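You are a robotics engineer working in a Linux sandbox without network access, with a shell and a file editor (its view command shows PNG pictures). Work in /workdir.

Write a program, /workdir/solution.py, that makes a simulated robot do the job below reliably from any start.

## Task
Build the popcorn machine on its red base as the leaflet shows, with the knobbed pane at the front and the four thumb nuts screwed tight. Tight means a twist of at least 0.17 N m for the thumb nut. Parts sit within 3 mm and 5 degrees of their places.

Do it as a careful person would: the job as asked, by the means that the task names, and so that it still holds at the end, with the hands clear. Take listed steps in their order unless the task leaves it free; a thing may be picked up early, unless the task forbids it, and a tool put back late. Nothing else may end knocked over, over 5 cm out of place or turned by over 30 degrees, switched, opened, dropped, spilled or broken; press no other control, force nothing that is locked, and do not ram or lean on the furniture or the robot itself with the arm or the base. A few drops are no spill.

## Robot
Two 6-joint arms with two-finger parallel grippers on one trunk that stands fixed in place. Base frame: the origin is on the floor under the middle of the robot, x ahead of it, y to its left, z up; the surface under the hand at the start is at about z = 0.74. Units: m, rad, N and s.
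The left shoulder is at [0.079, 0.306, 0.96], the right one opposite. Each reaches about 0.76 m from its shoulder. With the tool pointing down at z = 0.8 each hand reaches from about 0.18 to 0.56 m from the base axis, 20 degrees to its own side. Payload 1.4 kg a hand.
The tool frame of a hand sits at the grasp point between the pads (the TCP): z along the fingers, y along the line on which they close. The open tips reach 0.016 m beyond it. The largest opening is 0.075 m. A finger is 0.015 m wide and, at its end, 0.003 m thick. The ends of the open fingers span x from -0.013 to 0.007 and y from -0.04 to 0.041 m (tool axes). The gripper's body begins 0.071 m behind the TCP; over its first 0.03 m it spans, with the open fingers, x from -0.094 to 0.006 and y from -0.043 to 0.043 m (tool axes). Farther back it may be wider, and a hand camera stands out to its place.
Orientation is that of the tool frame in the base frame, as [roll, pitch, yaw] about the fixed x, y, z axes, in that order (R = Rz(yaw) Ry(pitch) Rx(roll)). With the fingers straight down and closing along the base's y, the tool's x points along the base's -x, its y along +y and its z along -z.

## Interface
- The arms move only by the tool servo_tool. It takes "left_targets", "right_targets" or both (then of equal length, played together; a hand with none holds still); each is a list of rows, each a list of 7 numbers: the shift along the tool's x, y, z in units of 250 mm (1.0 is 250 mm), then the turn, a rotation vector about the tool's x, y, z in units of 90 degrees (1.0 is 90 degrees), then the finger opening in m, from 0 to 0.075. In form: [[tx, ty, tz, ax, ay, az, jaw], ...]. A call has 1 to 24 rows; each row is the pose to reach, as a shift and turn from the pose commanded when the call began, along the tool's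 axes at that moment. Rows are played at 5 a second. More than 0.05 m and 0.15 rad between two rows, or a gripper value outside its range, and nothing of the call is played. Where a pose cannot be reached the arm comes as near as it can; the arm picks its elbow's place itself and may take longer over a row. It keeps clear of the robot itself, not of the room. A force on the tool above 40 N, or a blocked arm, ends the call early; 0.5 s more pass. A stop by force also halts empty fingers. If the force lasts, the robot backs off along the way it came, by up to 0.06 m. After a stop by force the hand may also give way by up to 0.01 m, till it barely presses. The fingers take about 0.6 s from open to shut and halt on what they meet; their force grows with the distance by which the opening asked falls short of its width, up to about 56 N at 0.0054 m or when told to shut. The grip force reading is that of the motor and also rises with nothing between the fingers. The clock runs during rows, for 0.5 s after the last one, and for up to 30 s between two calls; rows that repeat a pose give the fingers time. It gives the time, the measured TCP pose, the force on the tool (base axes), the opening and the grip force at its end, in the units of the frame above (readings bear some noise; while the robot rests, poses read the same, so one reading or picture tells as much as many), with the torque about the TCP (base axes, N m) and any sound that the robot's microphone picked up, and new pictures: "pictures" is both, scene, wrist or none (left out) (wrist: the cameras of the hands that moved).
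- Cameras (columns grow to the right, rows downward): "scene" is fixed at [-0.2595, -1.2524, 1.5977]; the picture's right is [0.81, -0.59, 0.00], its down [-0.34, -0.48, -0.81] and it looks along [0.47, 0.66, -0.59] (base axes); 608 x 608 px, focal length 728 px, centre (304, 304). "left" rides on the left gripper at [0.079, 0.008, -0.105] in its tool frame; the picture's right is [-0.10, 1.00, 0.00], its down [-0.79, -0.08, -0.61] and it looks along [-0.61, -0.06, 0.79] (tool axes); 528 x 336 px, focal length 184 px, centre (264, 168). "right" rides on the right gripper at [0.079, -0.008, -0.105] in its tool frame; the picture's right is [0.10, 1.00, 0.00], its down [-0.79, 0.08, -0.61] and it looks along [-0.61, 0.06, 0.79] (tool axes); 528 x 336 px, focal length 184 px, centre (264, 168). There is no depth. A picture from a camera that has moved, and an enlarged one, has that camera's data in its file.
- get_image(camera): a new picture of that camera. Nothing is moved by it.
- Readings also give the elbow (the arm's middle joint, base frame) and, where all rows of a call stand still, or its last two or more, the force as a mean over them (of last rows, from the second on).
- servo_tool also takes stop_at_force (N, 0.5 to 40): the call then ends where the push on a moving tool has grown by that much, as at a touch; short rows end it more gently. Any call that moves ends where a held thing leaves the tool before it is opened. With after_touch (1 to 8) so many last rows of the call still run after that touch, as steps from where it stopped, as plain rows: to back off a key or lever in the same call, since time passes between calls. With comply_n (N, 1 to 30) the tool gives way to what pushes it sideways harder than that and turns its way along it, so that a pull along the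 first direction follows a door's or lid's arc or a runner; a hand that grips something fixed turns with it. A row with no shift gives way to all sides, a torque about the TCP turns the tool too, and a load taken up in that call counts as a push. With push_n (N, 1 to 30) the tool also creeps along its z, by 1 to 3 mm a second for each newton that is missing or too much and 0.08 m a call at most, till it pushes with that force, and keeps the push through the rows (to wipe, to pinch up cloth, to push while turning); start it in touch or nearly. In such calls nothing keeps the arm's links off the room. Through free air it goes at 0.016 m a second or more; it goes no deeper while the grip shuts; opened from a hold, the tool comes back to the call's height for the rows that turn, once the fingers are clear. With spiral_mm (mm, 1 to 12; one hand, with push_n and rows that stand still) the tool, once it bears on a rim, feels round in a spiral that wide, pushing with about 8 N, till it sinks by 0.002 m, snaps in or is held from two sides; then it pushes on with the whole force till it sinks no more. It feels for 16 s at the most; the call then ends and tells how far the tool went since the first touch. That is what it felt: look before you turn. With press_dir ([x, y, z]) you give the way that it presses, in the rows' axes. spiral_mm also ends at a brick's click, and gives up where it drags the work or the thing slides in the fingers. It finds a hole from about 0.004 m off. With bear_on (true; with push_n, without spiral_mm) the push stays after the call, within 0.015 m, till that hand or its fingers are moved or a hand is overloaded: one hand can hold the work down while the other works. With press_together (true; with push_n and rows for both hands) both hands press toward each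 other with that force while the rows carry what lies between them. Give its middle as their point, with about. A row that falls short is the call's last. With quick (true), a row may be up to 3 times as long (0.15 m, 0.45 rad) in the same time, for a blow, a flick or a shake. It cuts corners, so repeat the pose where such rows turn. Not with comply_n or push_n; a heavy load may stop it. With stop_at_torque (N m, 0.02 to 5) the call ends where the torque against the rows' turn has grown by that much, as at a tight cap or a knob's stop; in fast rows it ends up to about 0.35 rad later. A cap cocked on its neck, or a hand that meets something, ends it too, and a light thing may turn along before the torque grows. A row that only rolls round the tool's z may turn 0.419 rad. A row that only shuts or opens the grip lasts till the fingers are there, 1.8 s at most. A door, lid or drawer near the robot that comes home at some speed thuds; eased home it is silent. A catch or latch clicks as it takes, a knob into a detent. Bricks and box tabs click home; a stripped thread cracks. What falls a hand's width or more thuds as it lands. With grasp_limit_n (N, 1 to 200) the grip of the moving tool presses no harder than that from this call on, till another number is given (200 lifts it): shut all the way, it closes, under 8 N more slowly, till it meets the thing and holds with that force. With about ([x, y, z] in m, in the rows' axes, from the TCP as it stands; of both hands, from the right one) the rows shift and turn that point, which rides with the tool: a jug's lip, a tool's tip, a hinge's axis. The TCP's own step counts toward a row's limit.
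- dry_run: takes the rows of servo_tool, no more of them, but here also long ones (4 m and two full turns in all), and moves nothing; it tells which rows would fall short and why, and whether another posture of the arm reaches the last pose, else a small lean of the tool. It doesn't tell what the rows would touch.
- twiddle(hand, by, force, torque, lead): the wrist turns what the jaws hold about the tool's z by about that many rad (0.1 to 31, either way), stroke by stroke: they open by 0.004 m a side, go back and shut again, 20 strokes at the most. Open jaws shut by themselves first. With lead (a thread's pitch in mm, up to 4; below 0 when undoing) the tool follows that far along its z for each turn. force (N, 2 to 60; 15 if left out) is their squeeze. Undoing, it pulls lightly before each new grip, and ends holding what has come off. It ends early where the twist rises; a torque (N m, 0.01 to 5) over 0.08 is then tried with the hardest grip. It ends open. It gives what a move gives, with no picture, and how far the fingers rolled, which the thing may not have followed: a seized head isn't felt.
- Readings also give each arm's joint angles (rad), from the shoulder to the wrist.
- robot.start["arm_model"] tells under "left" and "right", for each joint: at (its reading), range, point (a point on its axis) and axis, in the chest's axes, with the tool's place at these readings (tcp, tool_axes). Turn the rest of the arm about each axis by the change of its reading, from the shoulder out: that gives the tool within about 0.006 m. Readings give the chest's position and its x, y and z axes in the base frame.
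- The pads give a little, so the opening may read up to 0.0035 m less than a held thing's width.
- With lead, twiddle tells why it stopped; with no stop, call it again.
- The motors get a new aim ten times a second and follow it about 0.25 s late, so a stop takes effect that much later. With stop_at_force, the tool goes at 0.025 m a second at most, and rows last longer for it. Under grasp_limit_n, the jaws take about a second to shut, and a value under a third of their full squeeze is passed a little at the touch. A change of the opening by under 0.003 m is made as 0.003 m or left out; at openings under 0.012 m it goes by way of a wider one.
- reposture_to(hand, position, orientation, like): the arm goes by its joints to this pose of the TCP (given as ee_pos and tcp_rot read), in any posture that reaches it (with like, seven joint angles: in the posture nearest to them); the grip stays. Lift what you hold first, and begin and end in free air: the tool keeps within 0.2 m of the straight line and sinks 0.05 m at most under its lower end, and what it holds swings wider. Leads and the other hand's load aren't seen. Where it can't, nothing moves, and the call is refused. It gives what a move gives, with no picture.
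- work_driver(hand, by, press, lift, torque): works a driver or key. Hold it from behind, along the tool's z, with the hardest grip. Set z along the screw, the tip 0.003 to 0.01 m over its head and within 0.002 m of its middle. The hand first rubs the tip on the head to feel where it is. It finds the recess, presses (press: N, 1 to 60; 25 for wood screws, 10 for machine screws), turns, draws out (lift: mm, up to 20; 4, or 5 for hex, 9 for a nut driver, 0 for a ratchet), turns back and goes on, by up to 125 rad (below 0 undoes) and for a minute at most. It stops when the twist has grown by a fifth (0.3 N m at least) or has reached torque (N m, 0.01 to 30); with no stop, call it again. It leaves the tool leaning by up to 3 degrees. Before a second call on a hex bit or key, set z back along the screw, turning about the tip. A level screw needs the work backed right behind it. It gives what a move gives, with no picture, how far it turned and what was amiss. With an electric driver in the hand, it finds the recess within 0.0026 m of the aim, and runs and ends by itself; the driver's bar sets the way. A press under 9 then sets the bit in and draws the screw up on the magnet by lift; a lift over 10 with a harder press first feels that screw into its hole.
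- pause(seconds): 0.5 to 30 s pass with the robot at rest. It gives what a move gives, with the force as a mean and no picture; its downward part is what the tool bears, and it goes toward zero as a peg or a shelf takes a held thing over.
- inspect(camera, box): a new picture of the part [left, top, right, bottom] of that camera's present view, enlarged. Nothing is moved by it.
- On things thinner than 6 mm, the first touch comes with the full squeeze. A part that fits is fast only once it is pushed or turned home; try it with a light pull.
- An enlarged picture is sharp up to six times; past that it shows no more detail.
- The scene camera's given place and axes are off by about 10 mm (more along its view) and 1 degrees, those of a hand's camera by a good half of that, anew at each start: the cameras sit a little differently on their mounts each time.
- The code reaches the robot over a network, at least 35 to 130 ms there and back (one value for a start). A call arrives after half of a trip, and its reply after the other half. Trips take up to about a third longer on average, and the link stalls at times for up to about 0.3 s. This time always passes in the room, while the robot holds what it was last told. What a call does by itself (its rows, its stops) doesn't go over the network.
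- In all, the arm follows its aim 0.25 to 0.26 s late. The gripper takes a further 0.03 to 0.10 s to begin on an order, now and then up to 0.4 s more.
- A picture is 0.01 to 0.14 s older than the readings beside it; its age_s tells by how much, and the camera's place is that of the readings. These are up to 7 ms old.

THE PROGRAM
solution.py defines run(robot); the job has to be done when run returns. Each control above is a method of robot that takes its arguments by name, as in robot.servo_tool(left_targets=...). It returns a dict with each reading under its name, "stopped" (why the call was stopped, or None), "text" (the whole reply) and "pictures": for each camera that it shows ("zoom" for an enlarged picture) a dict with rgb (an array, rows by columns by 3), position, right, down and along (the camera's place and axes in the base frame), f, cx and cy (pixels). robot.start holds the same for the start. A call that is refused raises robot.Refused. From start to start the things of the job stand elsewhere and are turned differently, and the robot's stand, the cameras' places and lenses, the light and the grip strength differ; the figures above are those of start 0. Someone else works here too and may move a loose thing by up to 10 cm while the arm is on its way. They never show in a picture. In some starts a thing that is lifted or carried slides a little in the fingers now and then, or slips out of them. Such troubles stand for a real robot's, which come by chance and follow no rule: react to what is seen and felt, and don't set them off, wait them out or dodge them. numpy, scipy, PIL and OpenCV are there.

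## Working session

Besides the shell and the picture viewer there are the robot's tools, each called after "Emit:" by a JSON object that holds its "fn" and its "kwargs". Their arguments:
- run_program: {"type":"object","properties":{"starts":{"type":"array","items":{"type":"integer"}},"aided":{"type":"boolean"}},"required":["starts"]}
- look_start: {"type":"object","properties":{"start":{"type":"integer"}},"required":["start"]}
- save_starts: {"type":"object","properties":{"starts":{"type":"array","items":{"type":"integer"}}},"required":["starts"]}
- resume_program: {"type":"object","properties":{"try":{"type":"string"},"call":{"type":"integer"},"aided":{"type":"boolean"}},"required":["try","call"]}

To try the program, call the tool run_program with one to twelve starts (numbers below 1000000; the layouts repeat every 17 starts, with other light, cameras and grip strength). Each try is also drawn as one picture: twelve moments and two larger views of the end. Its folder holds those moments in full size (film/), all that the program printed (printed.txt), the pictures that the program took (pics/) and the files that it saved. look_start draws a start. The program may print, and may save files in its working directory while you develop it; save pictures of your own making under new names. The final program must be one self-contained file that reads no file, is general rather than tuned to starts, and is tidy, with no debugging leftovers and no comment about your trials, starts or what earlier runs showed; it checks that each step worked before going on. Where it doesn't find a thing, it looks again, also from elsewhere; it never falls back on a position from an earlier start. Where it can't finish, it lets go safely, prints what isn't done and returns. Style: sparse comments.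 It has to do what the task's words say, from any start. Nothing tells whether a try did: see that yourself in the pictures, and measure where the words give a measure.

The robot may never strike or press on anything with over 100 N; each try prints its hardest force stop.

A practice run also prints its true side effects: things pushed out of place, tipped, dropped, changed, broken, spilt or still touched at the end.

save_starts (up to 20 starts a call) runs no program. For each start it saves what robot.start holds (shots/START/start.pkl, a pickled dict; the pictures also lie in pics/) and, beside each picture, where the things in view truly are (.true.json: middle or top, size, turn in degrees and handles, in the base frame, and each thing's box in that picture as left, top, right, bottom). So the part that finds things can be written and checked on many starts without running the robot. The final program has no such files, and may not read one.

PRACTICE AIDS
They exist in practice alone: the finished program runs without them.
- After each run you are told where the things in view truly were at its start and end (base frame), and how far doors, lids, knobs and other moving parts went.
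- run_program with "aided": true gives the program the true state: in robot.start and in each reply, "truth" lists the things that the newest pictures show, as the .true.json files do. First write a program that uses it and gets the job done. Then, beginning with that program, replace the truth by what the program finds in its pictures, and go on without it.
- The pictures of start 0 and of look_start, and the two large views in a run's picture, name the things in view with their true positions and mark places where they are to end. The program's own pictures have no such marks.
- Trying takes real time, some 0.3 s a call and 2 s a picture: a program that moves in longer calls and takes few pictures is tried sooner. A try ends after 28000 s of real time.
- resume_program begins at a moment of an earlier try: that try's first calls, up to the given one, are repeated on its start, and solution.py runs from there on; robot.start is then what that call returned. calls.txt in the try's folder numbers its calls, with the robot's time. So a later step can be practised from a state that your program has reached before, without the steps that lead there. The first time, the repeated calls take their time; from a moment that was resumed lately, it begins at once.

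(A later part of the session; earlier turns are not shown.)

```bash
cd /workdir && cat dev/sum.sh && dev/sum.sh 034 2>&1 | cut -c1-220 | head -150
```

```text
#!/bin/bash
# dev/sum.sh RUN : troubles of each start, deduplicated
python - "$1" <<'P'
import sys,glob,re,collections
for d in sorted(glob.glob('/workdir/runs/%s_start*'%sys.argv[1]),key=lambda d:int(d.split('start')[-1])):
    step='learn';out=collections.OrderedDict();end=''
    try: L=open(d+'/log.txt').read().split('\n')
    except OSError: continue
    for l in L:
        m=re.match(r"\[(\d+)\] STEP (\d+) \('([a-z ]+)",l)
        if m: step=m[2]+' '+m[3]
        m=re.match(r'\[(\d+)\] (TROUBLE|GAVE UP|Traceback)(.*)',l)
        if m:
            t=m[3].replace('install>','').replace('persist>','').replace(' the ',' ').replace('route>route>','')
            out.setdefault((step,'GAVE UP' if m[2]=='GAVE UP' else t[:100]),[]).append(m[1])
        if ' END ' in l: end=l
    print('==',d.split('start')[-1],end or 'at '+step)
    for (s,t),c in out.items(): print('  ',s,'@'+c[0],'x%d'%len(c)*(len(c)>1),t)
P
== 23 [1714] END wall 5460 cpu 337 sim 2982
== 25 [2016] END wall 4831 cpu 451 sim 3238
   2 pot @161   pot is not where it was fetch>pick>pick>grasp:1503
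   17 nut @1389   nut is not where it was fetch>pick>pick>grasp:1503
   17 nut @1466 x7  nut was not found again refind>search:2267
   17 nut @1916  GAVE UP
== 26 [1787] END wall 5825 cpu 385 sim 3289
   2 pot @204 x2  pot does not sit right install:2230
   9 narrow pane @713   narrow pane is not where it was fetch>pick>pick>grasp:1494
   17 nut @1518   nut is not where it was fetch>pick>pick>grasp:1503
== 27 [1607] END wall 5560 cpu 308 sim 2990
   10 narrow pane @638   right arm is held back fetch>pick>pick>grasp>reach:792
   11 wide pane @727 x2  wide pane is not where it was fetch>pick>pick>grasp:1494
== 28 [1722] END wall 5561 cpu 350 sim 3064
   9 narrow pane @648   right arm is held back fetch>pick>pick>grasp>reach:792
   11 wide pane @824   right arm is held back fetch>pick>pick>reach:792
   11 wide pane @830 x7  right arm was stopped on its way fetch>hand_over>travel:928
   11 wide pane @904  GAVE UP
   11 wide pane @910   right arm is held back put_back>set_down>reach:792
== 29 [647] END wall 1237 cpu 140 sim 1008
   8 post @559   post is not where it was fetch>relay>set_down>travel>glide>send>send:747
   8 post @596 x7  right arm is held back fetch>relay>set_down>reach:792
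   8 post @638  GAVE UP
== 30 [1659] END wall 5345 cpu 346 sim 2979
   8 post @531   right arm was stopped on its way fetch>relay>pick>pick>rest>travel:928
   19 sign @1609   sign does not sit right install:2230
== 31 [2729] END wall 7809 cpu 448 sim 4224
   1 heater @295   heater did not go in seat:2191
   4 lid @440   cup is not where it was bring_base>relay>pick>pick>grasp:1503
   9 narrow pane @825   narrow pane did not go in seat:2191
   13 roof @1232 x2  roof did not go in seat:2191
   19 sign @2092 x8  sign did not go in seat:2191
   19 sign @2704  GAVE UP
   19 sign @2710 x2  right arm is held back put_back>set_down>reach:792
== 32 [1501] END wall 5059 cpu 276 sim 2717
== 35 [1778] END wall 5208 cpu 362 sim 3166
   0 pan @178   pan is not where it was fetch>pick>pick>grasp:1503
   8 post @662   post is not where it was seat>approach>travel>glide>send>send:747
   14 nut @1110   nut is not where it was start_nut>approach>travel>glide>send>send:747
   17 nut @1542   nut is not where it was fetch:1612
== 37 [3072] END wall 5549 cpu 771 sim 4418
   1 heater @173   heater does not sit right install:2230
   1 heater @249   heater did not go in seat:2191
   4 lid @435   right arm is held back bring_base>drag>grasp>reach:792
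   9 narrow pane @711   right arm was stopped on its way fetch>pick>pick>grasp>view>travel:928
   13 roof @1017 x2  roof did not go in seat:2191
   15 nut @1383   nut is not where it was fetch>pick>pick>grasp:1503
   15 nut @1460 x7  nut was not found again refind>search:2267
   15 nut @1910  GAVE UP
   16 nut @1916   nut is not where it was fetch>pick>pick>grasp:1503
   16 nut @1993 x7  nut was not found again refind>search:2267
   16 nut @2443  GAVE UP
   17 nut @2450   nut is not where it was fetch>pick>pick>grasp:1503
   17 nut @2527 x7  nut was not found again refind>search:2267
   17 nut @2977  GAVE UP
== 38 [1793] END wall 5820 cpu 336 sim 3121
   14 nut @1159   nut did not come tight tighten:2167
   18 cup @1693   cup is not where it was fetch:1612
   18 cup @1715   cup is not where it was seat>approach>travel>glide>send>send:747
   18 cup @1732 x6  cup cannot be turned upright fetch>turn_over:1712
   18 cup @1737  GAVE UP
```

```bash
cd /workdir
cp -r src src_bak10; cat dev/w.sh; cat src/40_arm.py
```

```text
#!/bin/bash
# dev/w.sh RUNDIR from to : log lines between two calls
awk -v a=$2 -v b=$3 '{n=substr($1,2,length($1)-2)+0; if(substr($1,1,1)=="[" && n>=a && n<=b) print}' /workdir/runs/$1*/log.txt | cut -c1-${4:-150}
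# ---------------------------------------------------------------- one arm

OPEN = 0.075
STIFFNESS = np.array([80, 80, 80, 10, 10, 10])
DEADBAND = np.array([5.5, 12, 7.5, 6, 6, 7.5]) * 1e-3
GIVE = np.array([0, 0.8, 1.1, 4, 3.5, 0]) * 1e-3
BEND = np.array([0.08, 0.07, 0.09, 0.04, 0.035, 0.03])
SAG = np.array([10, 45, 35, 80, 80, 50]) * 1e-3
LASH = np.array([1.9, 0, 0, 0, 0, 1.1]) * 1e-3
ARM_BALLS = [(1, (0, 0, z), 0.05) for z in (0, .07, .14, .2, .264)]
ARM_BALLS += [(2, (-.06, 0, z), 0.04) for z in (0, .06, .12, .18, .245)] + [(3, (0, 0, .074), 0.048)]


class Arm:
    """Moves one arm by its joints and keeps the difference between read and true angles."""

    def __init__(self, robot, name):
        self.robot, self.name, self.side = robot, name, 1 if name == 'left' else -1
        self.aim, self.bias = None, np.zeros(3)
        self.read(robot.start)
        self.given_mount = inv(self.read_pose) @ self.camera_of(robot.start['pictures'][name])
        self.mount, self.offset, self.give, self.shift = self.given_mount, np.zeros(6), GIVE, np.zeros(3)
        self.aim, self.first, self.in_step = self.q, self.q, False
        self.sag = np.zeros(6)
        self.jaw, self.held, self.grey = OPEN, None, np.full(3, 95.0)

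    @staticmethod
    def camera_of(data):
        return pose(data['position'], Rotation.from_matrix(np.c_[data['right'], data['down'], data['along']]).as_matrix())

    def read(self, reply):
        angles = Rotation.from_euler('xyz', reply[self.name + '_tcp_rot'])
        self.read_pose = pose(reply[self.name + '_ee_pos'], angles.as_matrix())
        self.take(pose(self.bias) @ self.read_pose)
        self.gap, self.torque = reply[self.name + '_finger_gap'], reply[self.name + '_ft_torque']

    def take(self, T):
        self.q = inverse(T, self.side)[0]
        if self.aim is not None:
            lag = self.aim - self.q
            self.q -= LASH * np.tanh(lag / 0.002) + BEND * (lag - lag.clip(-DEADBAND, DEADBAND))

    def error(self, q):
        return self.offset + self.give * weight_torque(q, self.side)

    def pose(self, q=None):
        q = self.q if q is None else q
        return pose(self.shift) @ forward(q + self.error(q), self.side)

    def balls(self, q, jaw):
        """Centres and radii of spheres that fill the arm; the hand's come first."""
        F, hand = frames(q + self.error(q), self.side), hand_balls(jaw, self.side)
        links = np.stack([apply(F[link], at) for link, at, _ in ARM_BALLS], -2)
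        return np.concatenate([apply(F[6], hand[:, :3]), links], -2) + self.shift, np.r_[hand[:, 3], [r for _, _, r in ARM_BALLS]]

    def joints(self, T):
        """The readings at which the tool truly has these poses, and the room left to the limits."""
        q, room = inverse(pose(-self.shift) @ T, self.side)
        q = q - self.error(q)
        return q, np.minimum(room, np.minimum(q - LOW, HIGH - q).min(-1))

    def photo(self, box=None):
        if box is None:
            data = self.robot.get_image(camera=self.name)['pictures'][self.name]
        else:
            data = self.robot.inspect(camera=self.name, box=[float(v) for v in box])['pictures']['zoom']
        T = self.camera_of(data) @ inv(self.given_mount)
        self.bias = (T - self.read_pose)[:3, 3].clip(-0.002, 0.002)
        self.take(T)
        return Picture(data, self)

    def pixels(self, points, q=None):
        """Where points lie in the camera's whole view, and how far ahead of it."""
        lens = self.robot.start['pictures'][self.name]
        local = apply(inv(self.pose(q) @ self.mount), points)
        return lens['f'] * local[..., :2] / np.maximum(local[..., 2:], MM) + (lens['cx'], lens['cy']), local[..., 2]

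    def view_size(self):
        return np.array(self.robot.start['pictures'][self.name]['rgb'].shape[1::-1])

    def close_up(self, points, most=5.0):
        size = self.view_size()
        pixels = self.pixels(points)[0].clip(0, size)
        low, high = pixels.min(0), pixels.max(0)
        span = size * np.clip(((high - low + 16) / size).max(), 1 / most, 1)
        corner = ((low + high - span) / 2).clip(0, size - span)
        return self.photo([*corner, *(corner + span)])

    def resync(self):
        """Give the arm an absolute aim, since its rows are all relative to the last one."""
        q = self.aim.clip(LOW + 0.02, HIGH - 0.02)
        T, s = forward(q, self.side), -self.side
        like = [s * q[0], q[1], 0, q[2], q[3], s * q[4] + PI / 2, s * q[5]]
        try:
            reply = self.robot.reposture_to(hand=self.name, position=T[:3, 3].tolist(), like=[float(a) for a in like],
                                            orientation=Rotation.from_matrix(T[:3, :3]).as_euler('xyz').tolist())
        except self.robot.Refused:
            return
        self.aim, self.in_step = q, not reply['stopped']
        self.read(reply)

    def rows_between(self, first, last):
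        T = forward(np.linspace(first, last, 7), self.side)
        steps = diff(T[1:], T[:-1])
        return 6 * max(norm(steps[:, :3], axis=1).max() / 0.047, norm(steps[:, 3:], axis=1).max() / 0.142)

    def send(self, aims, jaw=None, **options):
        """Play joint aims, a row each; long steps are split. False if the arm did not get through."""
        self.jaw = self.jaw if jaw is None else float(np.clip(jaw, 0, OPEN))
        if not self.in_step:
            self.resync()
        rows = [self.aim]
        for aim in np.clip(aims, LOW + 0.005, HIGH - 0.005):
            rows += list(np.linspace(rows[-1], aim, 2 + int(self.rows_between(rows[-1], aim)))[1:])
        for first in range(1, len(rows), 24):
            batch = np.array(rows[first:first + 24])
            steps = diff(inv(forward(self.aim, self.side)) @ forward(batch, self.side), np.eye(4))
            table = np.c_[steps[:, :3] / 0.25, steps[:, 3:] / (PI / 2), [self.jaw] * len(batch)]
            reply = self.robot.servo_tool(**{self.name + '_targets': table.tolist()}, **options)
            self.aim = batch[-1]
            self.read(reply)
            through = not reply['stopped'] and not any(key.startswith(self.name + ' hand') for key in reply)
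            if not through:
                self.aim, self.in_step = self.q + self.sag, False
            if self.held and self.gap < self.held.kind.least:
                thing, self.held, self.sag = self.held, None, 0 * self.sag
                thing.put(thing.pose())
                thing.dropped = True
                raise Lost(thing)
            if not through:
                return False
        return True

    def glide(self, path, speed=1.0):
        """Follow joint waypoints, easing into and out of each leg."""
        rows, start = [], self.aim
        for goal in np.asarray(path) + self.sag:
            pace = np.r_[0.4, np.ones(int(1.09 * self.rows_between(start, goal) / speed)), 0.4]
            rows += list(start + (np.cumsum(pace) / pace.sum())[:, None] * (goal - start))
            start = goal
        return self.send(rows + rows[-1:])

    def levers(self, q, at):
        """Joint torques for a unit force along each axis, at a point that rides with the tool."""
        J = jacobian(q, self.side)
        return J[..., :3] + np.cross(J[..., 3:], (forward(q, self.side)[..., :3, :3] @ at)[..., None, :])

    def steer(self, poses, force=0 * Z, at=0 * Z, **options):
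        """Follow tool poses, a row each, leading each joint through its friction and bearing on with the force."""
        path, way, mark, aims = self.joints(np.reshape(poses, (-1, 4, 4)))[0], np.zeros(6), self.q, []
        for q, push in zip(path, np.broadcast_to(force, (len(path), 3))):
            moved = abs(q - mark) > 0.001
            way, mark = np.where(moved, np.sign(q - mark), way), np.where(moved, q, mark)
            aims.append(q + self.sag + way * DEADBAND + self.levers(q, at) @ push / STIFFNESS)
        return self.send(aims, **options)

    def line(self, goal, step=0.012, **options):
        far = diff(goal, self.pose())
        return self.steer(between(self.pose(), goal, 2 + int(max(norm(far[:3]), norm(far[3:]) * 0.2) / step)), **options)

    def reach(self, goal, tolerance=0.002, step=0.012):
        """Go straight to a pose in free air, learning how much the arm sags."""
        sag = self.sag
        for attempt, worst in enumerate((1, 0.018, 0.01, 0.007)):
            if not self.line(goal, step) or norm(diff(goal, self.pose())[:3]) > worst:
                break
            miss = self.joints(goal)[0] - self.q
            self.sag = (self.sag + miss ** 3 / (miss ** 2 + 0.005 ** 2)).clip(-SAG, SAG)
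            if norm(diff(goal, self.pose()) * (1, 1, 1, 0.2, 0.2, 0.2)) < tolerance + 0.004 * (attempt > 1):
                return
        if norm(diff(goal, self.pose()) * (1, 1, 1, 0.2, 0.2, 0.2)) > tolerance + 0.004:
            log('  HELD', diff(goal, self.pose()) * 1000, self.sag * 1000, (self.aim - self.q) * 1000, attempt)
            self.sag = sag
            raise Trouble('the %s arm is held back' % self.name)

    def force(self, at=0 * Z):
        """The force that the tool exerts, from how far the soft joints are held back."""
        weight = 1 / (DEADBAND * STIFFNESS)
        return np.linalg.lstsq(self.levers(self.q, at) * weight[:, None], (self.aim - self.q - self.sag) / DEADBAND, rcond=None)[0]

    def grip(self, jaw, rows=4, **options):
        return self.send([self.aim] * rows, jaw, **options)
```

```bash
cd /workdir && cat src/74_handling.py
```

```text
# ---------------------------------------------------------------- looking, picking up and putting down

STEADY = spread_of(3, 4)
NUDGED = spread_of((6, 6, 2), (6, 6, 80))
GRIPPED = spread_of((4, 0.8, 4), (12, 80, 12))
LIFT, BACK = 0.04, 0.055


def up(height):
    return pose(np.asarray(height)[..., None] * Z)


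def spun(angle):
    return upright((0, 0, 0), angle)


def turned(T, period):
    """All poses that are as good as T for a shape with this symmetry."""
    return T @ spun(np.arange(0, 2 * PI - 1e-6, period or PI / 12))


def around(point, size):
    return point + grid(*[(-size, size)] * 3).T


def in_hand(thing):
    """Where a held thing is expected, centred and square between the pads, and how far it may be from there."""
    hand, pinch = thing.carrier.pose(), thing.local @ thing.grip
    T = hand @ pose(-pinch[1, 3] * Y) @ about(pinch[:3, 3], np.cross(pinch[:3, 1], Y)) @ thing.local
    carry = lever(T[:3, 3] - hand[:3, 3]) @ np.kron(np.eye(2), hand[:3, :3])
    return T, carry @ GRIPPED @ carry.T + spread_of(0, (0, 0, 150 * (thing.name == 'stirrer')))


def slips(thing):
    """Poses to which a held thing may have slid or swung between the pads."""
    hand = thing.carrier.pose()
    return [up(-drop) @ about(hand[:3, 3], swing * hand[:3, 1]) @ in_hand(thing)[0]
            for swing in (0, 0.2, -0.2, 0.45, -0.45) for drop in (0.008, 0.016, 0.024, 0.034) if drop < thing.shape.hull[:, 2].max() / 2]


def edge_on(thing, eyes):
    """How much too flat an angle these eyes have on a plate, to make it out."""
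    ways = unit(apply(inv(thing.pose()), eyes) - thing.shape.hull.mean(0))
    return (0.55 - abs(ways[..., 1])).clip(0) * bool(thing.kind and thing.kind.passable)


def cheapest(costs, count):
    return np.unravel_index(np.argsort(costs, None)[:min(count, np.isfinite(costs).sum())], costs.shape)


def taking(T, grips):
    at = T @ grips
    return np.stack([at @ up(-BACK), at @ up(-BACK / 2), at, up(LIFT) @ at], -3)


def giving(T, grips, depth):
    at = T @ grips
    return np.stack([up(depth + 0.02) @ at, up(depth / 2) @ at, at, at @ up(-0.035)], -3)


class Handling(Scene):
    """Looks at single parts, picks them up and lets them go."""

    def match(self, views, prior, spread, others=()):
        """The best fit near the prior, or else near other poses; None if the pictures do not show the thing."""
        best, bar = None, -1
        starts = [prior, prior, *nudge(prior, self.random.multivariate_normal(np.zeros(6), spread, 3)), *others]
        for k, T in enumerate(starts):
            found = fit(views, T, spread, 50) if k else fit(views, T, spread / 4, 20)
            worth = merit(found, prior if k < 5 else T, spread) - 0.04 * (k > 0) - 0.04 * (k >= 5)
            if worth > bar and found[1] > 0.38 and colour_match(views[0], found[0]) > 0.1:
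                best, bar = found, worth
            if k and best and best[1] > 0.62:
                break
        seen(views, (best or found)[0], prior, best[1] if best else 0)
        return best

    def blind(self, arm, thing):
        return edge_on(thing, (arm.pose() @ arm.mount)[:3, 3]) > 0.33

    def look(self, arm, thing, spread=NUDGED):
        """Move the thing's estimate to where the arm's camera shows it; False if it does not."""
        if self.blind(arm, thing):
            return False
        pictures, prior, others = [arm.close_up(thing.points(0.015))], thing.pose(), ()
        if isinstance(thing.carrier, Arm):
            prior, spread = in_hand(thing)
            spread, others = spread + (arm is not thing.carrier) * 2 * STEADY, slips(thing)
        found = self.match(self.views(thing.shape, pictures, thing), prior, spread, others)
        if found:
            thing.put(found[0], thing.carrier)
        return bool(found)

    def view(self, arm, thing, points, distance=0.24, across=0 * Z, ahead=()):
        """Take the camera to where it looks down on points of a thing, across a given line and out of the other arm's way."""
        draw, target, screens = self.random.uniform, points.mean(0), self.screens(arm, thing)
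        pitch, far = draw(-0.4, 1.0, 3000), draw(0.95, 2.0, 3000) ** 2
        T = viewpoints(arm, target, far * distance, bearing(arm, target) + draw(-1.2, 1.2, 3000), pitch, draw(-0.8, 0.8, 3000))
        q, eyes = arm.joints(T)[0], (T @ arm.mount)[:, :3, 3]
        costs = 0.5 * (self.effort(arm, T[:, None]) + pitch) + 0.2 * norm(q - arm.q, axis=1) + 1.5 * far
        costs += 2 * (unit(eyes - target) @ across) ** 2 + 6 * edge_on(thing, eyes + thing.points().mean(0) - target)
        (ranked,), best = cheapest(costs, 3000), []
        while len(ranked) and len(best) < 60:
            some, ranked = ranked[:100], ranked[100:]
            balls = arm.balls(q[some], arm.jaw)
            room = np.min([self.apart(arm, *balls, theirs) for theirs in (self.other(arm).q, *ahead)], 0)
            best += list(some[(self.clearance(arm, q[some], arm.jaw) > 0.035) & (room > 0.055)])
        if not best:
            raise Trouble('no view for the %s arm' % arm.name)
        hidden = np.array([1 - unhidden(points, eye, screens).mean() for eye in eyes[best]])
        k = np.argmin(costs[best] + 3 * hidden + draw(0, self.doubt, len(best)))
        log('view', arm.name, *(round(float(v[k]), 2) for v in (far[best] * distance, pitch[best], hidden, edge_on(thing, eyes[best]))))
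        self.travel(arm, q[best[k]])

    def effort(self, arm, tools):
        """How awkward each run of tool poses is; infinite if out of reach."""
        q, room = arm.joints(tools)
        room = room.min(-1)
        return np.where(room > 0.03, 0.05 / room.clip(0.01) + 0.08 * (q[..., 4:] ** 2).sum(-1).mean(-1), np.inf)

    def crowding(self, arm, tools, jaw, skip=(), extra=()):
        """A cost for each run of tool poses that passes close to things; infinite if the hand would touch."""
        q, least = arm.joints(tools)[0], np.zeros(0)
        if len(q):
            least = self.clearance(arm, q.reshape(-1, 6), jaw, skip, partner=False, extra=extra).reshape(q.shape[:-1]).min(-1)
        return np.where(least > 0.0002, 0.002 / (least.clip(0) + 0.003), np.inf)

    def grasp(self, arm, thing, grip):
        """Close the hand on a thing, with the tool at this pose in the thing's frame."""
        kind = thing.kind
        arm.jaw = kind.opening
        near = inv(grip) @ up(0.018) @ grip if thing is self.base else up(-0.018)
        stages = (up(-BACK), NUDGED), (near, STEADY + NUDGED / 16)
        if kind.passable:
            self.view(arm, thing, thing.points()[::6], 0.2)
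            if not self.look(arm, thing, NUDGED + spread_of(0, 15)):
                raise Lost(thing)
        self.travel(arm, arm.joints(thing.pose() @ grip @ up(-BACK))[0])
        for standoff, spread in stages:
            arm.reach(thing.pose() @ grip @ standoff, 0.004)
            if kind.passable:
                continue
            before = thing.pose()
            if not self.look(arm, thing, spread):
                arm.line(before @ grip @ up(-BACK))
                raise Lost(thing)
            if norm(diff(thing.pose() @ grip, before @ grip)[:3]) > 0.003:
                arm.reach(thing.pose() @ grip @ standoff, 0.004)
        arm.reach(thing.pose() @ grip, 0.0025, 0.006)
        arm.grip(0, 6, grasp_limit_n=kind.squeeze)
        log('gap', thing.name, round(arm.gap * 1000, 1))
        if not kind.least < arm.gap < kind.width + 0.004:
            arm.grip(kind.opening)
            arm.line(arm.pose() @ up(-BACK))
            raise Lost(thing)
        thing.put(thing.pose(), arm)
        thing.grip, arm.held = grip, thing
        thing.put(in_hand(thing)[0], arm)

    def check_hold(self, arm):
        """See how the thing lies in the hand; True if it has shifted there."""
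        thing, before = arm.held, arm.held.pose()
        if not self.look(arm, thing) and not thing.kind.passable:
            log('not seen in hand')
        return norm(diff(thing.pose(), before)[:3]) > 0.005

    def pick(self, arm, thing, grip, lift=LIFT):
        self.rest(self.other(arm))
        if arm.held is thing:
            return
        self.grasp(arm, thing, grip)
        thing.home = thing.pose()
        raised = up(lift) @ thing.pose()
        for _ in range(3):
            arm.reach(raised @ inv(thing.local), 0.005)
            if not self.check_hold(arm):
                break

    def let_go(self, arm, carrier=None):
        thing = arm.held
        if thing.carrier is arm:
            thing.put(thing.pose(), carrier)
        arm.held, arm.sag = None, 0 * arm.sag
        arm.send([arm.q] * 4, arm.gap + 0.01)
        arm.line(arm.pose() @ up(-0.035))

    def set_down(self, arm, T):
        thing = arm.held
        self.travel(arm, arm.joints(up(LIFT) @ T @ inv(thing.local))[0])
        self.check_hold(arm)
        arm.reach(up(0.01) @ T @ inv(thing.local), 0.003)
        arm.line(up(-0.002) @ T @ inv(thing.local), 0.004, force=-1.5 * Z, at=thing.local[:3, 3])
        self.let_go(arm)
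        thing.put(pose((thing.pose() - T)[:3, 3] * (1, 1, 0)) @ T)
```

```bash
cd /workdir && cat src/76_moving.py
```

```text
# ---------------------------------------------------------------- bringing things within reach

TRAIL = 0.19


def ball_gap(first, second):
    return (cdist(first[0], second[0]) - first[1][:, None] - second[1]).min()


@functools.cache
def hand_gaps(kind):
    """Least distance between the hands, for each pair of a left and a right grip on the same thing."""
    left, right = hand_balls(kind.opening, 1), hand_balls(kind.opening, -1)
    theirs = apply(kind.grips, right[:, :3]).reshape(-1, 3)
    return np.array([((cdist(mine, theirs) - left[:, 3:]).min(0).reshape(-1, len(right)) - right[:, 3]).min(1)
                     for mine in apply(kind.grips, left[:, :3])])


class Moving(Handling):
    """Chooses grips, passes parts from hand to hand and draws heavy things nearer."""

    drags = 0

    def brushed(self):
        """Loose things that the fingers may push aside to get at a fallen part, once gentler ways have failed."""
        return [nut for nut in self.named('nut') if not nut.fitted and self.doubt > 0.3]

    def take_costs(self, arm, thing, wanted=0.0):
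        """For each grip, the cost of taking the thing from where it is."""
        kind = thing.kind
        if isinstance(thing.carrier, Arm):
            apart = norm(diff(kind.grips, inv(thing.local)) * (1, 1, 1, 0.1, 0.1, 0.1), axis=1)
            return np.where((apart == apart.min()) & (arm is thing.carrier), 0, np.inf)
        runs = taking(thing.pose(), kind.grips)
        costs = self.effort(arm, runs) + kind.costs + self.random.uniform(0, self.doubt, len(runs))
        usable = np.isfinite(costs + wanted)
        costs[usable] += self.crowding(arm, runs[usable, :3], kind.opening, [thing] * (thing is self.base) + self.brushed() * int(thing.lies()))
        return costs

    def give_costs(self, thing, goals, depth, wanted=0.0):
        """For each grip, the cost of fitting the thing with the right hand, and the best of the goals."""
        kind = thing.kind
        runs = giving(self.base.pose() @ goals[:, None], kind.grips, depth)
        rough = self.effort(self.right, runs) + kind.costs
        costs = np.full(rough.shape, np.inf)
        best = cheapest(rough + wanted, 600)
        for k in set(best[0]):
            mine = best[1][best[0] == k]
            ghost, jaw = Thing(thing.name, thing.shape, goals[k], self.base), kind.width + 0.01
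            costs[k, mine] = rough[k, mine] + np.maximum(self.crowding(self.right, runs[k, mine, :2], jaw, [thing]),
                                                         self.crowding(self.right, runs[k, mine, 2:], jaw, [thing], [ghost]))
        return costs.min(0), goals[costs.argmin(0)]

    def fetch(self, thing, goals, depth, dislike=0.0):
        """Get the thing into the right hand, held so that it can be fitted; gives the goal to use."""
        kind, right = thing.kind, self.right
        if thing.lies() and thing.name in ('nut', 'cup'):
            self.turn_over(thing)
            raise Lost(thing)
        for relays in range(3):
            take = self.take_costs(right, thing)
            give, goal = self.give_costs(thing, goals, depth, take + dislike)
            give = give + dislike
            cost, grips, meetings = (take + give).min(), [(take + give).argmin()], []
            log('direct', thing.name, cost.round(2))
            if cost > 1.6 + relays + self.doubt + 9 * (thing.carrier is self.base):
                ideal, ideal_goal = self.give_costs(thing, goals, depth, dislike)
                ideal = ideal + dislike
                plan = self.plan_passes(thing, take, ideal) if kind.passable else self.plan_relay(thing, ideal)
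                if not plan and thing.lies() and kind.falls:
                    plan = self.plan_relay(thing, np.where((kind.costs > 1) & (kind.grips[:, 2, 2] < -0.45), 0, np.inf), rest=kind.falls[0])
                if plan and plan[0] < cost + 0.6:
                    if not kind.passable:
                        self.relay(thing, *plan[1:])
                        continue
                    (cost, grips, meetings), goal = plan, ideal_goal
            if not np.isfinite(cost):
                break
            lift = depth + 0.02 if thing.carrier is self.base else LIFT
            self.pick(self.left if len(meetings) == 1 else right, thing, kind.grips[grips[0]], lift)
            for grip, meeting in zip(grips[1:], meetings):
                self.hand_over(thing, meeting, kind.grips[grip])
            return goal[grips[-1]]
        raise Trouble('the %s could not be brought within reach' % thing.name)

    def plan_passes(self, thing, take_right, give):
        """Cost, grips and meeting poses for getting a thing to the right hand by way of the left."""
        kind, arms = thing.kind, (self.left, self.right)
        x, y, z, yaw, roll = grid((0.33, 0.42), (-0.02, 0.07), (0.23, 0.3), degrees(0, 340, 20), (-PI / 2, 0, PI / 2))
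        meetings = pose(np.c_[x, y, self.table + z], turn(2, yaw) @ turn(0, roll)) @ up(-kind.level / 2)
        points = apply(meetings, thing.shape.hull)
        meetings = meetings[np.min([other.distance(points).min(1) for other in self.things if other is not thing], 0) > 0.035]
        left, right = (np.float32(self.effort(arm, taking(meetings[:, None], kind.grips)[..., (0, 2), :, :])) for arm in arms)
        gaps, take_left, checked = hand_gaps(kind), self.take_costs(self.left, thing), {}
        pairs = np.array([(column[:, None] + right).min(0) for column in left.T]) + kind.costs[:, None]
        pairs = 0.5 * pairs + np.where(gaps > 0.01, (0.006 + 0.02 * self.doubt) / gaps.clip(0.001), np.inf)

        def meet(i, j):
            for m in cheapest(left[:, i] + right[:, j], 25)[0]:
                angles = [arm.joints(run[:3])[0] for arm, run in zip(arms, taking(meetings[m], kind.grips[[i, j]]))]
                balls = [[arm.balls(q, kind.opening) for q in run] for arm, run in zip(arms, angles)]
                if (min(ball_gap(balls[0][a], balls[1][b]) for a, b in ((2, 2), (2, 1), (1, 2), (2, 0), (0, 2))) > 0.01
                        and min(self.clearance(arm, q, kind.opening, [thing], partner=False).min() for arm, q in zip(arms, angles)) > 0.025):
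                    return meetings[m]
            pairs[i, j] = np.inf

        for _ in range(60):
            second_hand = (pairs + take_right).min(1) + 0.5
            total = np.minimum(take_left, second_hand)[:, None] + pairs + give
            i, j = np.unravel_index(total.argmin(), total.shape)
            if not np.isfinite(total[i, j]):
                break
            steps = [(i, (pairs[i] + take_right).argmin())] * int(second_hand[i] < take_left[i]) + [(i, j)]
            checked.update({pair: meet(*pair) for pair in steps if pair not in checked})
            if all(checked[pair] is not None for pair in steps):
                log('pass', total[i, j].round(2), [(round(gaps[p] * 1000), checked[p][:3, 3] * 1000, kind.grips[p[0]][:3, 3] * 1000, kind.grips[p[0]][:3, 2], kind.grips[p[1]][:3, 3] * 1000, kind.grips[p[1]][:3, 2]) for p in steps])
                return total[i, j], [pair[1] for pair in steps[:-1]] + [i, j], [checked[pair] for pair in steps]
        return None

    def hand_over(self, thing, meeting, grip):
        giver = thing.carrier
        taker = self.other(giver)
        self.travel(giver, giver.joints(meeting @ inv(thing.local))[0])
        giver.reach(meeting @ inv(thing.local), 0.005)
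        self.grasp(taker, thing, grip)
        self.let_go(giver)
        self.rest(giver)

    def free_places(self, thing, radius, keep_off=()):
        """Places on the table, near the right arm, with room for a thing; and the room to spare."""
        draw = self.random.uniform
        points = np.c_[draw(self.table_edge + radius + 0.01, 0.62, 6000), draw(-0.7, 0.15, 6000), [self.table + 0.01] * 6000]
        room = np.min([other.distance(points) for other in (*self.things, *keep_off) if other is not thing], 0) - radius
        (free,) = cheapest(np.where(room > 0.014, draw(size=6000), np.inf), 1500)
        return points[free] - 0.01 * Z, room[free]

    def turn_over(self, thing):
        """Pinch a toppled part across its axis, tip it toward upright as far as the hand can, and let it settle."""
        kind, T, draw, plans = thing.kind, thing.pose(), self.random, []
        pinch = apply(T, (kind.level - 0.005) * Z)
        takes = tool(pinch, *grid(degrees(0, 355, 5), np.radians((-28, -20, -10, 0, 10, 20, 35, 40, 44)))) @ up(-0.0115)
        grips = inv(thing.local)[None] if isinstance(thing.carrier, Arm) else inv(T) @ takes[abs(takes[:, :3, 1] @ T[:3, 2]) < 0.1 + 0.2 * self.doubt]
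        places, room = self.free_places(thing, 0.02)
        for arm in [thing.carrier] if isinstance(thing.carrier, Arm) else (self.right, self.left):
            runs = taking(T, grips)
            take = np.zeros(1) if arm.held is thing else self.effort(arm, runs)
            usable = np.isfinite(take) & (arm.held is not thing)
            take[usable] += 0.1 * self.crowding(arm, runs[usable, :3], kind.opening, self.brushed())
            k = draw.choice(np.argsort(take)[:max(np.isfinite(take).sum(), 1)], 20000)
            at = draw.integers(len(places), size=len(k))
            ends = tool(places[at], draw.uniform(-PI, PI, len(k)), draw.choice((-0.66, -0.6, -0.4, 0.6, 0.76, 0.82), len(k)))
            ends = ends @ inv(grips[k])
            ends = up(self.table + 0.004 - apply(ends, thing.shape.hull)[..., 2].min(1)) @ ends
            costs = take[k] + 9 * np.arccos(ends[:, 2, 2]).clip(0.45) + 0.07 / room[at] + self.effort(arm, taking(ends, grips[k])[:, ::2])
            plans += [(costs[j] + 0.1 * self.crowding(arm, taking(ends[j], grips[k[j]])[None], kind.opening, [thing])[0], arm, grips[k[j]], ends[j])
                      for j in cheapest(costs, 150)[0]]
        cost, *plan = min(plans, key=lambda plan: plan[0], default=[np.inf])
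        if cost == np.inf:
            raise Trouble('the %s cannot be turned upright' % thing.name)
        log('turn over', plan[0].name, round(cost, 2), *np.degrees(np.arccos([T[2, 2], plan[2][2, 2], -(T @ plan[1])[2, 2], -(plan[2] @ plan[1])[2, 2]])).round(), plan[2][:3, 3] * 1000)
        self.relay(thing, *plan)
        thing.dropped = True

    def plan_relay(self, thing, give, keep_off=(), rest=np.eye(4)):
        """Cost, arm, grip and free place for setting a thing down where the right hand can take it well."""
        kind, draw, plans = thing.kind, self.random.uniform, []
        places, room = self.free_places(thing, norm(apply(rest, thing.shape.hull)[:, :2], axis=1).max(), keep_off)
        spots = upright(places, draw(-PI, PI, len(places))) @ rest
        (seconds,) = cheapest(give + draw(0, 0.15, len(give)), 24)
        onward = (self.effort(self.right, taking(spots[:, None], kind.grips[seconds])[..., 2:, :, :]) + give[seconds]).min(1, initial=np.inf)
        spots, rough = spots[np.isfinite(onward)], (onward + 0.01 / room.clip(0, 0.05))[np.isfinite(onward)]
        for arm in (self.right, self.left):
            take = self.take_costs(arm, thing)
            (firsts,) = cheapest(take + draw(0, 0.15, len(take)), 16)
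            runs = taking(spots[:, None], kind.grips[firsts])
            costs = self.effort(arm, runs[..., ::2, :, :]) + take[firsts] + rough[:, None]
            for s, k in zip(*cheapest(costs, 60)):
                plans.append((costs[s, k] + self.crowding(arm, runs[s, k:k + 1], kind.opening, [thing])[0], arm, kind.grips[firsts[k]], spots[s]))
        for cost, arm, grip, spot in sorted(plans, key=lambda plan: plan[0])[:30]:
            runs, ghost = taking(spot, kind.grips[seconds]), Thing(thing.name, thing.shape, spot)
            if np.isfinite(cost + (self.effort(self.right, runs) + self.crowding(self.right, runs[:, :3], kind.opening, [thing], [ghost, *keep_off])).min()):
                log('relay', thing.name, arm.name, cost.round(2), spot[:3, 3] * 1000, grip[:3, 3] * 1000, grip[:3, 2])
                return cost, arm, grip, spot
        return None

    def relay(self, thing, arm, grip, spot):
        self.pick(arm, thing, grip)
        self.set_down(arm, spot)

    def keep_in_reach(self, thing, goal, depth):
        """Move a part early if the frame, once it stands, would bar the way to it."""
        kind, frame = thing.kind, Thing('frame', Shape().block(184, 154, 0, 150), np.eye(4), self.base)
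        runs = taking(thing.pose(), kind.grips)
        if min((self.effort(arm, runs) + self.crowding(arm, runs, kind.opening, [thing], [frame])).min() for arm in (self.left, self.right)) > 0.5:
            ways = [*self.lane()[::2], *(pane.pose()[:2, 3] for pane in self.things if pane.kind and pane.kind.passable)]
            ways = [Thing('way', Shape().drum(160, 0, 160, 11), pose((*at, self.table))) for at in ways]
            plan = self.plan_relay(thing, self.give_costs(thing, turned(goal, thing.shape.period), depth)[0], [frame, *ways])
            if plan:
                self.relay(thing, *plan[1:])

    def misplacement(self, T):
        """How far a pose of the base is from those at which the right arm can do all the work; under 1 will do."""
        offset = T[..., :2, 3] - shoulder(-1)[:2]
        askew = abs(wrap(yaw_of(T) - np.arctan2(offset[..., 1], offset[..., 0])))
        lane = norm(T[..., None, :2, 3] - self.lane(), axis=-1).min(-1, initial=1)
        return np.max([abs(abs(askew - PI / 2) - PI / 4) / 0.2, 0.75 * (askew < PI / 2), abs(norm(offset, axis=-1) - 0.345) / 0.05,
                       (self.table_edge + 0.115 - T[..., 0, 3]) / 0.045, (0.21 - lane) / 0.04], 0)

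    def lane(self):
        """Places that the right arm has to pass to take panes that the left cannot reach."""
        points = np.zeros((0, 2))
        for thing in self.things:
            if thing.kind and thing.kind.passable and thing.carrier is None:
                runs = taking(thing.pose(), thing.kind.grips)
                if self.effort(self.left, runs).min() > 1:
                    wrist = apply(runs[self.effort(self.right, runs).argmin(), 0], -TIP)
                    points = np.r_[points, np.linspace(shoulder(-1), wrist, 20)[:, :2]]
        return points

    def plan_drag(self, count=4000, steps=24):
        """A grip on the base, and the poses through which it trails behind the hand."""
        base, arm, draw = self.base, self.right, self.random.uniform
        riders = [thing for thing in self.things if thing is base or thing.carrier is base]
        take = self.take_costs(arm, base)
        if not np.isfinite(take).any():
            raise Trouble('the base is out of reach')
        chosen = self.random.choice(cheapest(take, 12)[0], count)
        grips = base.kind.grips[chosen]
        hitch = grips[:, :3, 3] * (1, 1, 0)
        length, swing = draw(0.03, 0.45, count), np.linspace(draw(-1.7, 1.7, count), draw(-1.7, 1.7, count), steps).T
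        yaw = yaw_of(base.pose()) + np.c_[0 * length, np.cumsum(np.sin(swing), 1) * length[:, None] / steps / TRAIL]
        way = yaw[:, :-1] + np.arctan2(hitch[:, 1], hitch[:, 0])[:, None] + swing
        walked = np.cumsum(np.dstack([np.cos(way), np.sin(way), 0 * way]), 1) * length[:, None, None] / steps
        hand = apply(base.pose(), hitch)[:, None] + np.concatenate([0 * walked[:, :1], walked], 1)
        paths = upright(hand, yaw) @ pose(-hitch)[:, None]
        costs = 1.5 * self.misplacement(paths[:, -1]).clip(0.25) + length + 0.2 * (swing ** 2).mean(1) + 0.5 * take[chosen]
        (best,) = cheapest(costs, 150)
        paths, grips, costs = paths[best], grips[best], costs[best]
        costs += 0.5 * self.effort(arm, paths[:, ::3] @ grips[:, None]) + 20 * (self.table_edge + 0.07 - paths[..., 0, 3].min(1)).clip(0)
        loose = [thing for thing in self.things if thing.name in ('nut', 'cup', 'stirrer', 'lid') and thing not in riders]
        gaps = {thing: self.footprint_gap(paths, thing) for thing in self.things if thing not in riders}
        for thing, gap in gaps.items():
            costs += 0.25 * (gap < 0.025) if thing in loose else (0.025 - gap[:]).clip(0) * 30 + 3 * (gap < min(0.004, self.footprint_gap(paths[:1, :1], thing)[0] - 0.001))
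        (best,) = cheapest(costs, 25)
        runs = paths[best, ::4] @ grips[best, None]
        lead = pose(0.05 * unit((runs[:, -1] - runs[:, -2])[:, :3, 3])) @ runs[:, -1]
        costs = costs[best] + 0.5 * self.crowding(arm, runs, 0.008, riders + loose)
        costs += np.minimum(self.crowding(arm, lead[:, None], 0.008, self.things), 0.6)
        if not np.isfinite(costs).any():
            raise Trouble('no way was found to draw the base nearer')
        k = best[costs.argmin()]
        log('drag plan', costs.min().round(2), paths[k, -1][:3, 3] * 1000, self.misplacement(paths[k, -1]), [(t.name, (g[k] * 1000).round()) for t, g in gaps.items() if g[k] < 0.03])
        return grips[k], paths[k], [thing for thing in loose if gaps[thing][k] < 0.025]

    def footprint_gap(self, paths, thing):
        """For each path of the base, how near it comes to the thing, seen from above."""
        points = np.unique((thing.points()[::6, :2] / 0.004).round(), axis=0) * 0.004
        local = abs(apply(inv(paths[:, ::2]), np.c_[points, 0 * points[:, 0]])[..., :2]) - (0.098, 0.089)
        return (norm(local.clip(0), axis=-1) + local.max(-1).clip(None, 0)).min((1, 2))

    def drag(self, grip, path):
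        """Pinch the wall of a socket, take part of the weight and draw the base along."""
        arm, base, at = self.right, self.base, 0.012 * Z
        self.grasp(arm, base, grip)
        tools = up(0.002) @ path @ inv(path[0]) @ arm.pose()
        along = np.r_[0, np.cumsum(norm(np.diff(tools[:, :3, 3], axis=0), axis=1))]
        pull, done = np.zeros(3), 0
        for stroke in range(int(along[-1] / 0.015) + 8):
            done += norm(tools[done:done + 12, :2, 3] - arm.pose()[:2, 3], axis=1).argmin()
            twist = diff(arm.pose(), tools[done])[5]
            log('drag', done, pull, (diff(arm.pose(), tools[done]) * 1000), arm.gap)
            if along[-1] - along[done] < 0.004 or abs(twist) > 0.2 or arm.gap < 0.004:
                break
            pull = arm.force(at) * (1, 1, 0)
            pull = pull * min(1, 17 / (norm(pull) + 1e-6)) + Z * min(4 + 3 * stroke, 9)
            ahead = np.searchsorted(along, along[done] + 0.022).clip(0, len(along) - 1)
            if not arm.steer(between(tools[done], tools[ahead], 5), pull, at):
                break
        arm.steer([arm.pose()] * 4, pull * np.linspace(0.75, 0, 4)[:, None], at)
        T = base.pose()
        self.let_go(arm)
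        base.put(upright((*T[:2, 3], path[0, 2, 3]), yaw_of(T)))

    def bring_base(self):
        while self.misplacement(self.base.pose()) > 1 + 0.04 * self.drags:
            if self.drags > 15:
                raise Trouble('the base could not be drawn nearer')
            self.drags += 1
            grip, path, in_the_way = self.plan_drag()
            for thing in in_the_way:
                plan = self.plan_relay(thing, thing.kind.costs, [Thing('way', Shape().block(230, 210, -50, 0), T) for T in path[::4]])
                if plan:
                    self.relay(thing, *plan[1:])
            self.drag(grip, path)
            self.view(self.right, self.base, self.base.points(), 0.26)
            if not self.look(self.right, self.base, 4 * NUDGED):
                raise Lost(self.base)
            log('base', self.base.pose()[:3, 3] * 1000, self.misplacement(self.base.pose()), diff(self.base.pose(), path[-1]) * 1000)
```

```bash
cd /workdir && cat src/78_assembly.py
```

```text
# ---------------------------------------------------------------- fitting the parts

SLACK = spread_of(0.15, 1.5)
PLACED = spread_of(3, 30)
WOBBLE = {'post': spread_of(0.3, 11), 'roof': spread_of((1.2, 1.2, 0.4), (3, 3, 10)), 'stud': spread_of((2, 2, 1), 3)}


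def circling(count, turns):
    angles = np.arange(count) * 2 * PI * turns / count
    return np.c_[np.cos(angles), np.sin(angles), 0 * angles] * np.minimum(1, np.arange(count)[::-1, None] / 3)


class Fitting(Moving):
    """Fits the part in the right hand; poses and forces are in the base's frame, points in the part's."""

    def where(self):
        return inv(self.base.pose()) @ self.right.held.pose()

    def tool_for(self, T):
        return self.base.pose() @ T @ inv(self.right.held.local)

    def bear(self, poses, force=0 * Z, at=0 * Z):
        if not self.right.steer(self.tool_for(poses), force @ self.base.pose()[:3, :3].T, apply(self.right.held.local, at)):
            raise Trouble('the right arm was stopped')

    def lean(self, point):
        """How far the mates stand from their goals near this point."""
        shifts, weights = [0 * Z], [1]
        for mate in [mate for mate in self.mates if mate.name == self.mates[-1].name]:
            near = apply(inv(mate.goal), point).clip(mate.shape.hull.min(0), mate.shape.hull.max(0))
            shifts.append(apply(mate.local, near) - apply(mate.goal, near))
            weights.append((norm(apply(mate.goal, near) - point) + 0.01) ** -4)
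        return np.average(shifts, 0, weights) * (1, 1, 0)

    def sight(self, thing, at=0 * Z):
        """Measure the base, a part and its mates with both cameras; the left camera's own error is worked out with them."""
        bodies, focus = [self.base, thing, *self.mates], apply(thing.pose(), at)
        level = upright((*self.base.pose()[:2, 3], self.table + BASE_TOP), yaw_of(self.base.pose()))
        priors, spreads = zip((level, STEADY), in_hand(thing) if self.right.held is thing else (thing.pose(), PLACED),
                              *((level @ mate.local, WOBBLE[mate.name]) for mate in self.mates))
        total = np.linalg.inv(block_diag(*spreads, 2 * STEADY))
        pulls, maps, shown = np.zeros(len(total)), np.eye(len(total)).reshape(len(bodies) + 1, 6, -1), set()
        for k in range(2, len(bodies)):
            maps[k, :, :6] = lever(priors[k][:3, 3] - level[:3, 3])
        watched = bodies[any(mate.name == 'roof' for mate in self.mates):]
        for arm in (self.right, self.left):
            pictures = [arm.close_up(np.concatenate([body.points(0.008) for body in watched])), arm.close_up(around(focus, 0.025))]
            for k in (0, *range(2, len(bodies)), 1):
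                body, prior = bodies[k], priors[k]
                if body not in watched or self.blind(arm, body):
                    continue
                depends = maps[k] + lever(prior[:3, 3] - focus) @ maps[-1] * (arm is self.left)
                gain = np.linalg.solve(total, depends.T).T
                found = self.match(self.views(body.shape, pictures, body), nudge(prior, gain @ pulls),
                                   spreads[k] / (6 if body in shown else 2) + gain @ depends.T,
                                   slips(thing) if body is self.right.held and body not in shown else ())
                if found:
                    T, _, information, pull = found
                    damped = depends.T @ np.linalg.inv(2 * np.eye(6) + information @ SLACK)
                    total += damped @ information @ depends
                    pulls += damped @ (pull + information @ diff(T, prior))
                    shown.add(body)
        if shown <= {thing} or thing not in shown:
            raise Lost(self.base if shown <= {thing} else thing)
        steps = maps @ np.linalg.solve(total, pulls)
        log('   sight', *(diff(nudge(prior, step), body.pose()) * 1000 for body, prior, step in zip(bodies[:2], priors, steps)), steps[-1] * 1000)
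        for body, prior, step in zip(bodies, priors, steps):
            body.put(nudge(prior, step), body.carrier)
        log('   leans', [self.lean(apply(mate.goal, mate.shape.hull[:, 2].max() * Z))[:2] * 1000 for mate in self.mates])

    def hover(self, wanted, at=0 * Z, tolerance=0.002):
        """Bring the held part to a pose, by sight; gives that pose as shifted with the mates."""
        thing = self.right.held
        target = pose(self.lean(apply(wanted, at))) @ wanted
        for _ in range(4):
            self.right.reach(self.tool_for(target), 0.004, 0.008)
            self.sight(thing, at)
            if not thing.shape.period:
                respin = spun(yaw_of(inv(self.where()) @ wanted))
                thing.local, thing.grip = thing.local @ respin, inv(respin) @ thing.grip
            target = pose(self.lean(apply(wanted, at))) @ wanted
            miss = diff(self.where() @ pose(at), target @ pose(at))
            log('hover', miss * 1000)
            miss = norm(miss * (1, 1, 0.5, 0.05, 0.05, 0.05))
            if miss < tolerance:
                break
        if miss > 2 * tolerance:
            raise Trouble('the %s could not be held over its place' % thing.name)
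        return target

    def approach(self, rim, depth):
        """Hold the part over its seat, with the left camera watching its foot."""
        arm, thing = self.right, self.right.held
        self.rest(self.left)
        height = next((h for h in (0.055, 0.04) if thing.kind.passable and np.isfinite(self.awkwardness(up(h) @ rim))), 0.025)
        self.travel(arm, arm.joints(self.tool_for(up(height) @ rim))[0])
        watched = apply(self.base.pose() @ up(0.003) @ rim, thing.foot())
        tools = self.tool_for(up(np.array([0, -depth / 2, -depth])) @ rim)
        self.view(self.left, thing, watched, 0.2, unit(watched.mean(0) - (arm.pose() @ arm.mount)[:3, 3]),
                  arm.joints(np.r_[tools, tools[2:] @ up(-0.035)])[0])
        if thing.kind.passable:
            self.sight(thing)
        self.check_hold(arm)
        self.hover(up(0.015) @ rim, tolerance=0.005)

    def awkwardness(self, T):
        tools = self.tool_for(T)[None, None]
        return (self.effort(self.right, tools) + self.crowding(self.right, tools, self.right.gap, [self.right.held]))[0]

    def tuck(self, rim, attempt):
        """Start a square foot in its socket: lean it, dip the low corner in, slide that home and straighten up."""
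        side = self.right.held.grip[:3, 1]
        corners = [0.01 * (i * np.cross(side, Z) + j * side) for i, j in CORNERS]
        leanings = [rim @ about(corner, np.cross(Z, unit(corner)) * 0.14) for corner in corners]
        (usable,) = cheapest(np.array([self.awkwardness(T) for T in leanings]) + 0.3 * (CORNERS[:, 0] < 0), 3)
        if not len(usable):
            raise Trouble('there is no room to lean the post')
        corner, leaning = corners[usable[attempt % len(usable)]], leanings[usable[attempt % len(usable)]]
        toward = rim[:3, :3] @ unit(corner)
        short = pose(-0.004 * toward) @ leaning
        self.hover(up(0.003) @ short, corner)
        self.bear(between(up(0.003) @ short, up(-0.002) @ short, 6), np.linspace(0, -1.5, 6)[:, None] * Z, corner)
        log('  landed', (apply(self.where(), corner) - apply(rim, corner)) * 1000, toward, self.right.force())
        self.bear(between(up(-0.002) @ short, up(-0.003) @ leaning, 8), np.linspace(0.2, 1.5, 8)[:, None] * toward - 1.5 * Z, corner)
        log('  slid', (apply(self.where(), corner) - apply(rim, corner)) * 1000)
        twist = spun(0.025 * circling(16, 4)[:, 0])
        self.bear(between(up(-0.003) @ leaning, up(-0.006) @ rim, 16) @ twist, np.linspace(1.2, 0.3, 16)[:, None] * toward - 2 * Z, corner)
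        log('  straight', diff(self.where(), rim) * 1000)
        return norm(diff(self.where(), rim)[:2]) < 0.004

    def catch(self, T, corner, way, bias=0 * Z):
        """Lower a corner into its groove; if it lands beside it, push it across till it drops in."""
        spot, along, stray = apply(T, corner), np.cross(way, Z), 0.0
        self.bear(between(self.where(), up(-0.004) @ T, 6), np.linspace(0, 1, 6)[:, None] * bias, corner)
        if (apply(self.where(), corner) - spot) @ way > 0.003:
            way = -way
        for push in np.arange(0, 3.1, 0.3):
            moved = apply(self.where(), corner) - spot
            log('  catch', round(push, 1), round(moved @ way * 1000, 1), moved * 1000, self.right.force())
            if moved[2] < -0.0035 or moved @ way > 0.008:
                return abs(moved @ way) < 0.008
            stray = np.clip(stray + 0.6 * moved @ along, -0.003, 0.003)
            aim = (moved @ way + 0.001) * way - stray * along + (min(moved[2], 0.001) - 0.003) * Z
            self.bear([pose(aim) @ T] * 2, bias + push * way - 1.2 * Z, corner)
        return False

    def lodge(self, T, corner, along, across):
        """Press a pane's end against its post and work it from side to side; True if it has gone home in the groove."""
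        sway = circling(18, 2)[:, 1:2] * across
        self.bear(pose(0.0035 * sway + 0.002 * along) @ between(self.where(), T, 18), 0.5 * along + 0.4 * sway, corner)
        moved = apply(self.where(), corner) - apply(T, corner)
        log('  lodged', round(moved @ along * 1000, 1), round(moved @ across * 1000, 1), round(moved[2] * 1000, 1))
        return moved @ along > -0.0005 and abs(moved @ across) < 0.006

    def slot(self, rim, half, dip, way):
        """Start a plate in its grooves: first the end under the hand, with the other lifted clear of its stud, then that."""
        plate = self.right.held
        rigid, side = plate.name == 'sign', np.sign(plate.grip[0, 3] - 0.02 * plate.grip[0, 2])
        end, tilt = min(itertools.product((1, -1), (0.12,) if rigid else (0.2, 0.16)),
                        key=lambda lean: self.awkwardness(rim @ about(lean[0] * half * X, lean[0] * lean[1] * Y)) - 0.4 * lean[0] * side - 9 * lean[1])
        first, along, across, inset = end * half * X, end * rim[:3, 0], way * rim[:3, 1], 0.002 if rigid else 0.0008
        start = pose(0.003 * Z - inset * (along + across)) @ rim @ about(first, tilt * end * Y)
        log('  slot', end, tilt, way)
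        if not self.catch(up(-0.003) @ self.hover(start, first), first, across):
            return False
        raised = about(first, 0.0015 / half * end * Y)
        dipped = rim @ about(-first, dip / (2 * half) * end * Y) @ about(first, inset / (2 * half) * way * end * Z) @ raised
        if not rigid and not self.lodge(dipped, first, along, across):
            return False
        over = self.hover(pose((0.0017 if rigid else 0.0007) * along) @ dipped, -first, 0.003 if rigid else 0.002)
        log('  second', (apply(self.where(), -first) - apply(over, -first)) * 1000, (apply(self.where(), first) - apply(rim, first)) * 1000, along, across)
        return self.catch(over @ inv(raised), -first, across, 0.8 * rigid * along)

    def above(self, T):
        """How far the highest corner of the held part still is above where it would be at T."""
        hull = self.right.held.shape.hull
        return (apply(self.where(), hull) - apply(T, hull))[:, 2].max()

    def settle(self, T, deep):
        """Land the held part at T and circle ever wider, bearing lightly, till all of it has dropped this deep."""
        self.bear(between(self.where(), up(-deep - 0.0015) @ T, 5))
        for radius in (3, 4, 5, 6, 7):
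            log('  settle', radius, round(-self.above(T) * 1000, 1), diff(self.where(), T) * 1000, self.right.force())
            if self.above(T) < -deep:
                break
            T = pose((self.where() - T)[:3, 3] * (0.3, 0.3, 0)) @ T
            rounds = radius * MM * circling(16, 1.75) + (min(self.above(T), 0) - 0.0003 * radius) * Z
            self.bear(pose(rounds) @ T @ spun(0.015 * circling(16, 4)[:, 0]), -2 * Z)
        return self.above(T) < -deep

    def sink(self, goal, sway):
        """Lower the held part to its goal by stages, circling where it sticks; True once it is there."""
        stalls = 0
        for _ in range(16):
            strength, low = min(0.3 + 0.35 * stalls, 1), max(self.above(goal) - (0.015 if stalls else 0.03), 0)
            heights = np.r_[np.linspace(self.where()[2, 3] - goal[2, 3], low, 6)[1:], [low] * 8 * bool(stalls or not low)]
            rounds = circling(len(heights), len(heights) / 6)
            self.bear(up(heights) @ goal @ spun(0.02 * strength * rounds[:, 0]), rounds * sway * strength - (2 + 2 * strength) * Z)
            log('  sunk', stalls, diff(self.where(), goal) * 1000)
            if stalls and self.where()[2, 3] - goal[2, 3] < (0.0038 if self.mates else 0.002):
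                foot = self.right.held.foot()
                return norm((apply(self.where(), foot) - apply(goal, foot))[:, :2], axis=1).max() < 0.008
            stalls = stalls + 1 if not low or self.above(goal) > low + 0.006 else 0
            if stalls == 4:
                break
        return False
```

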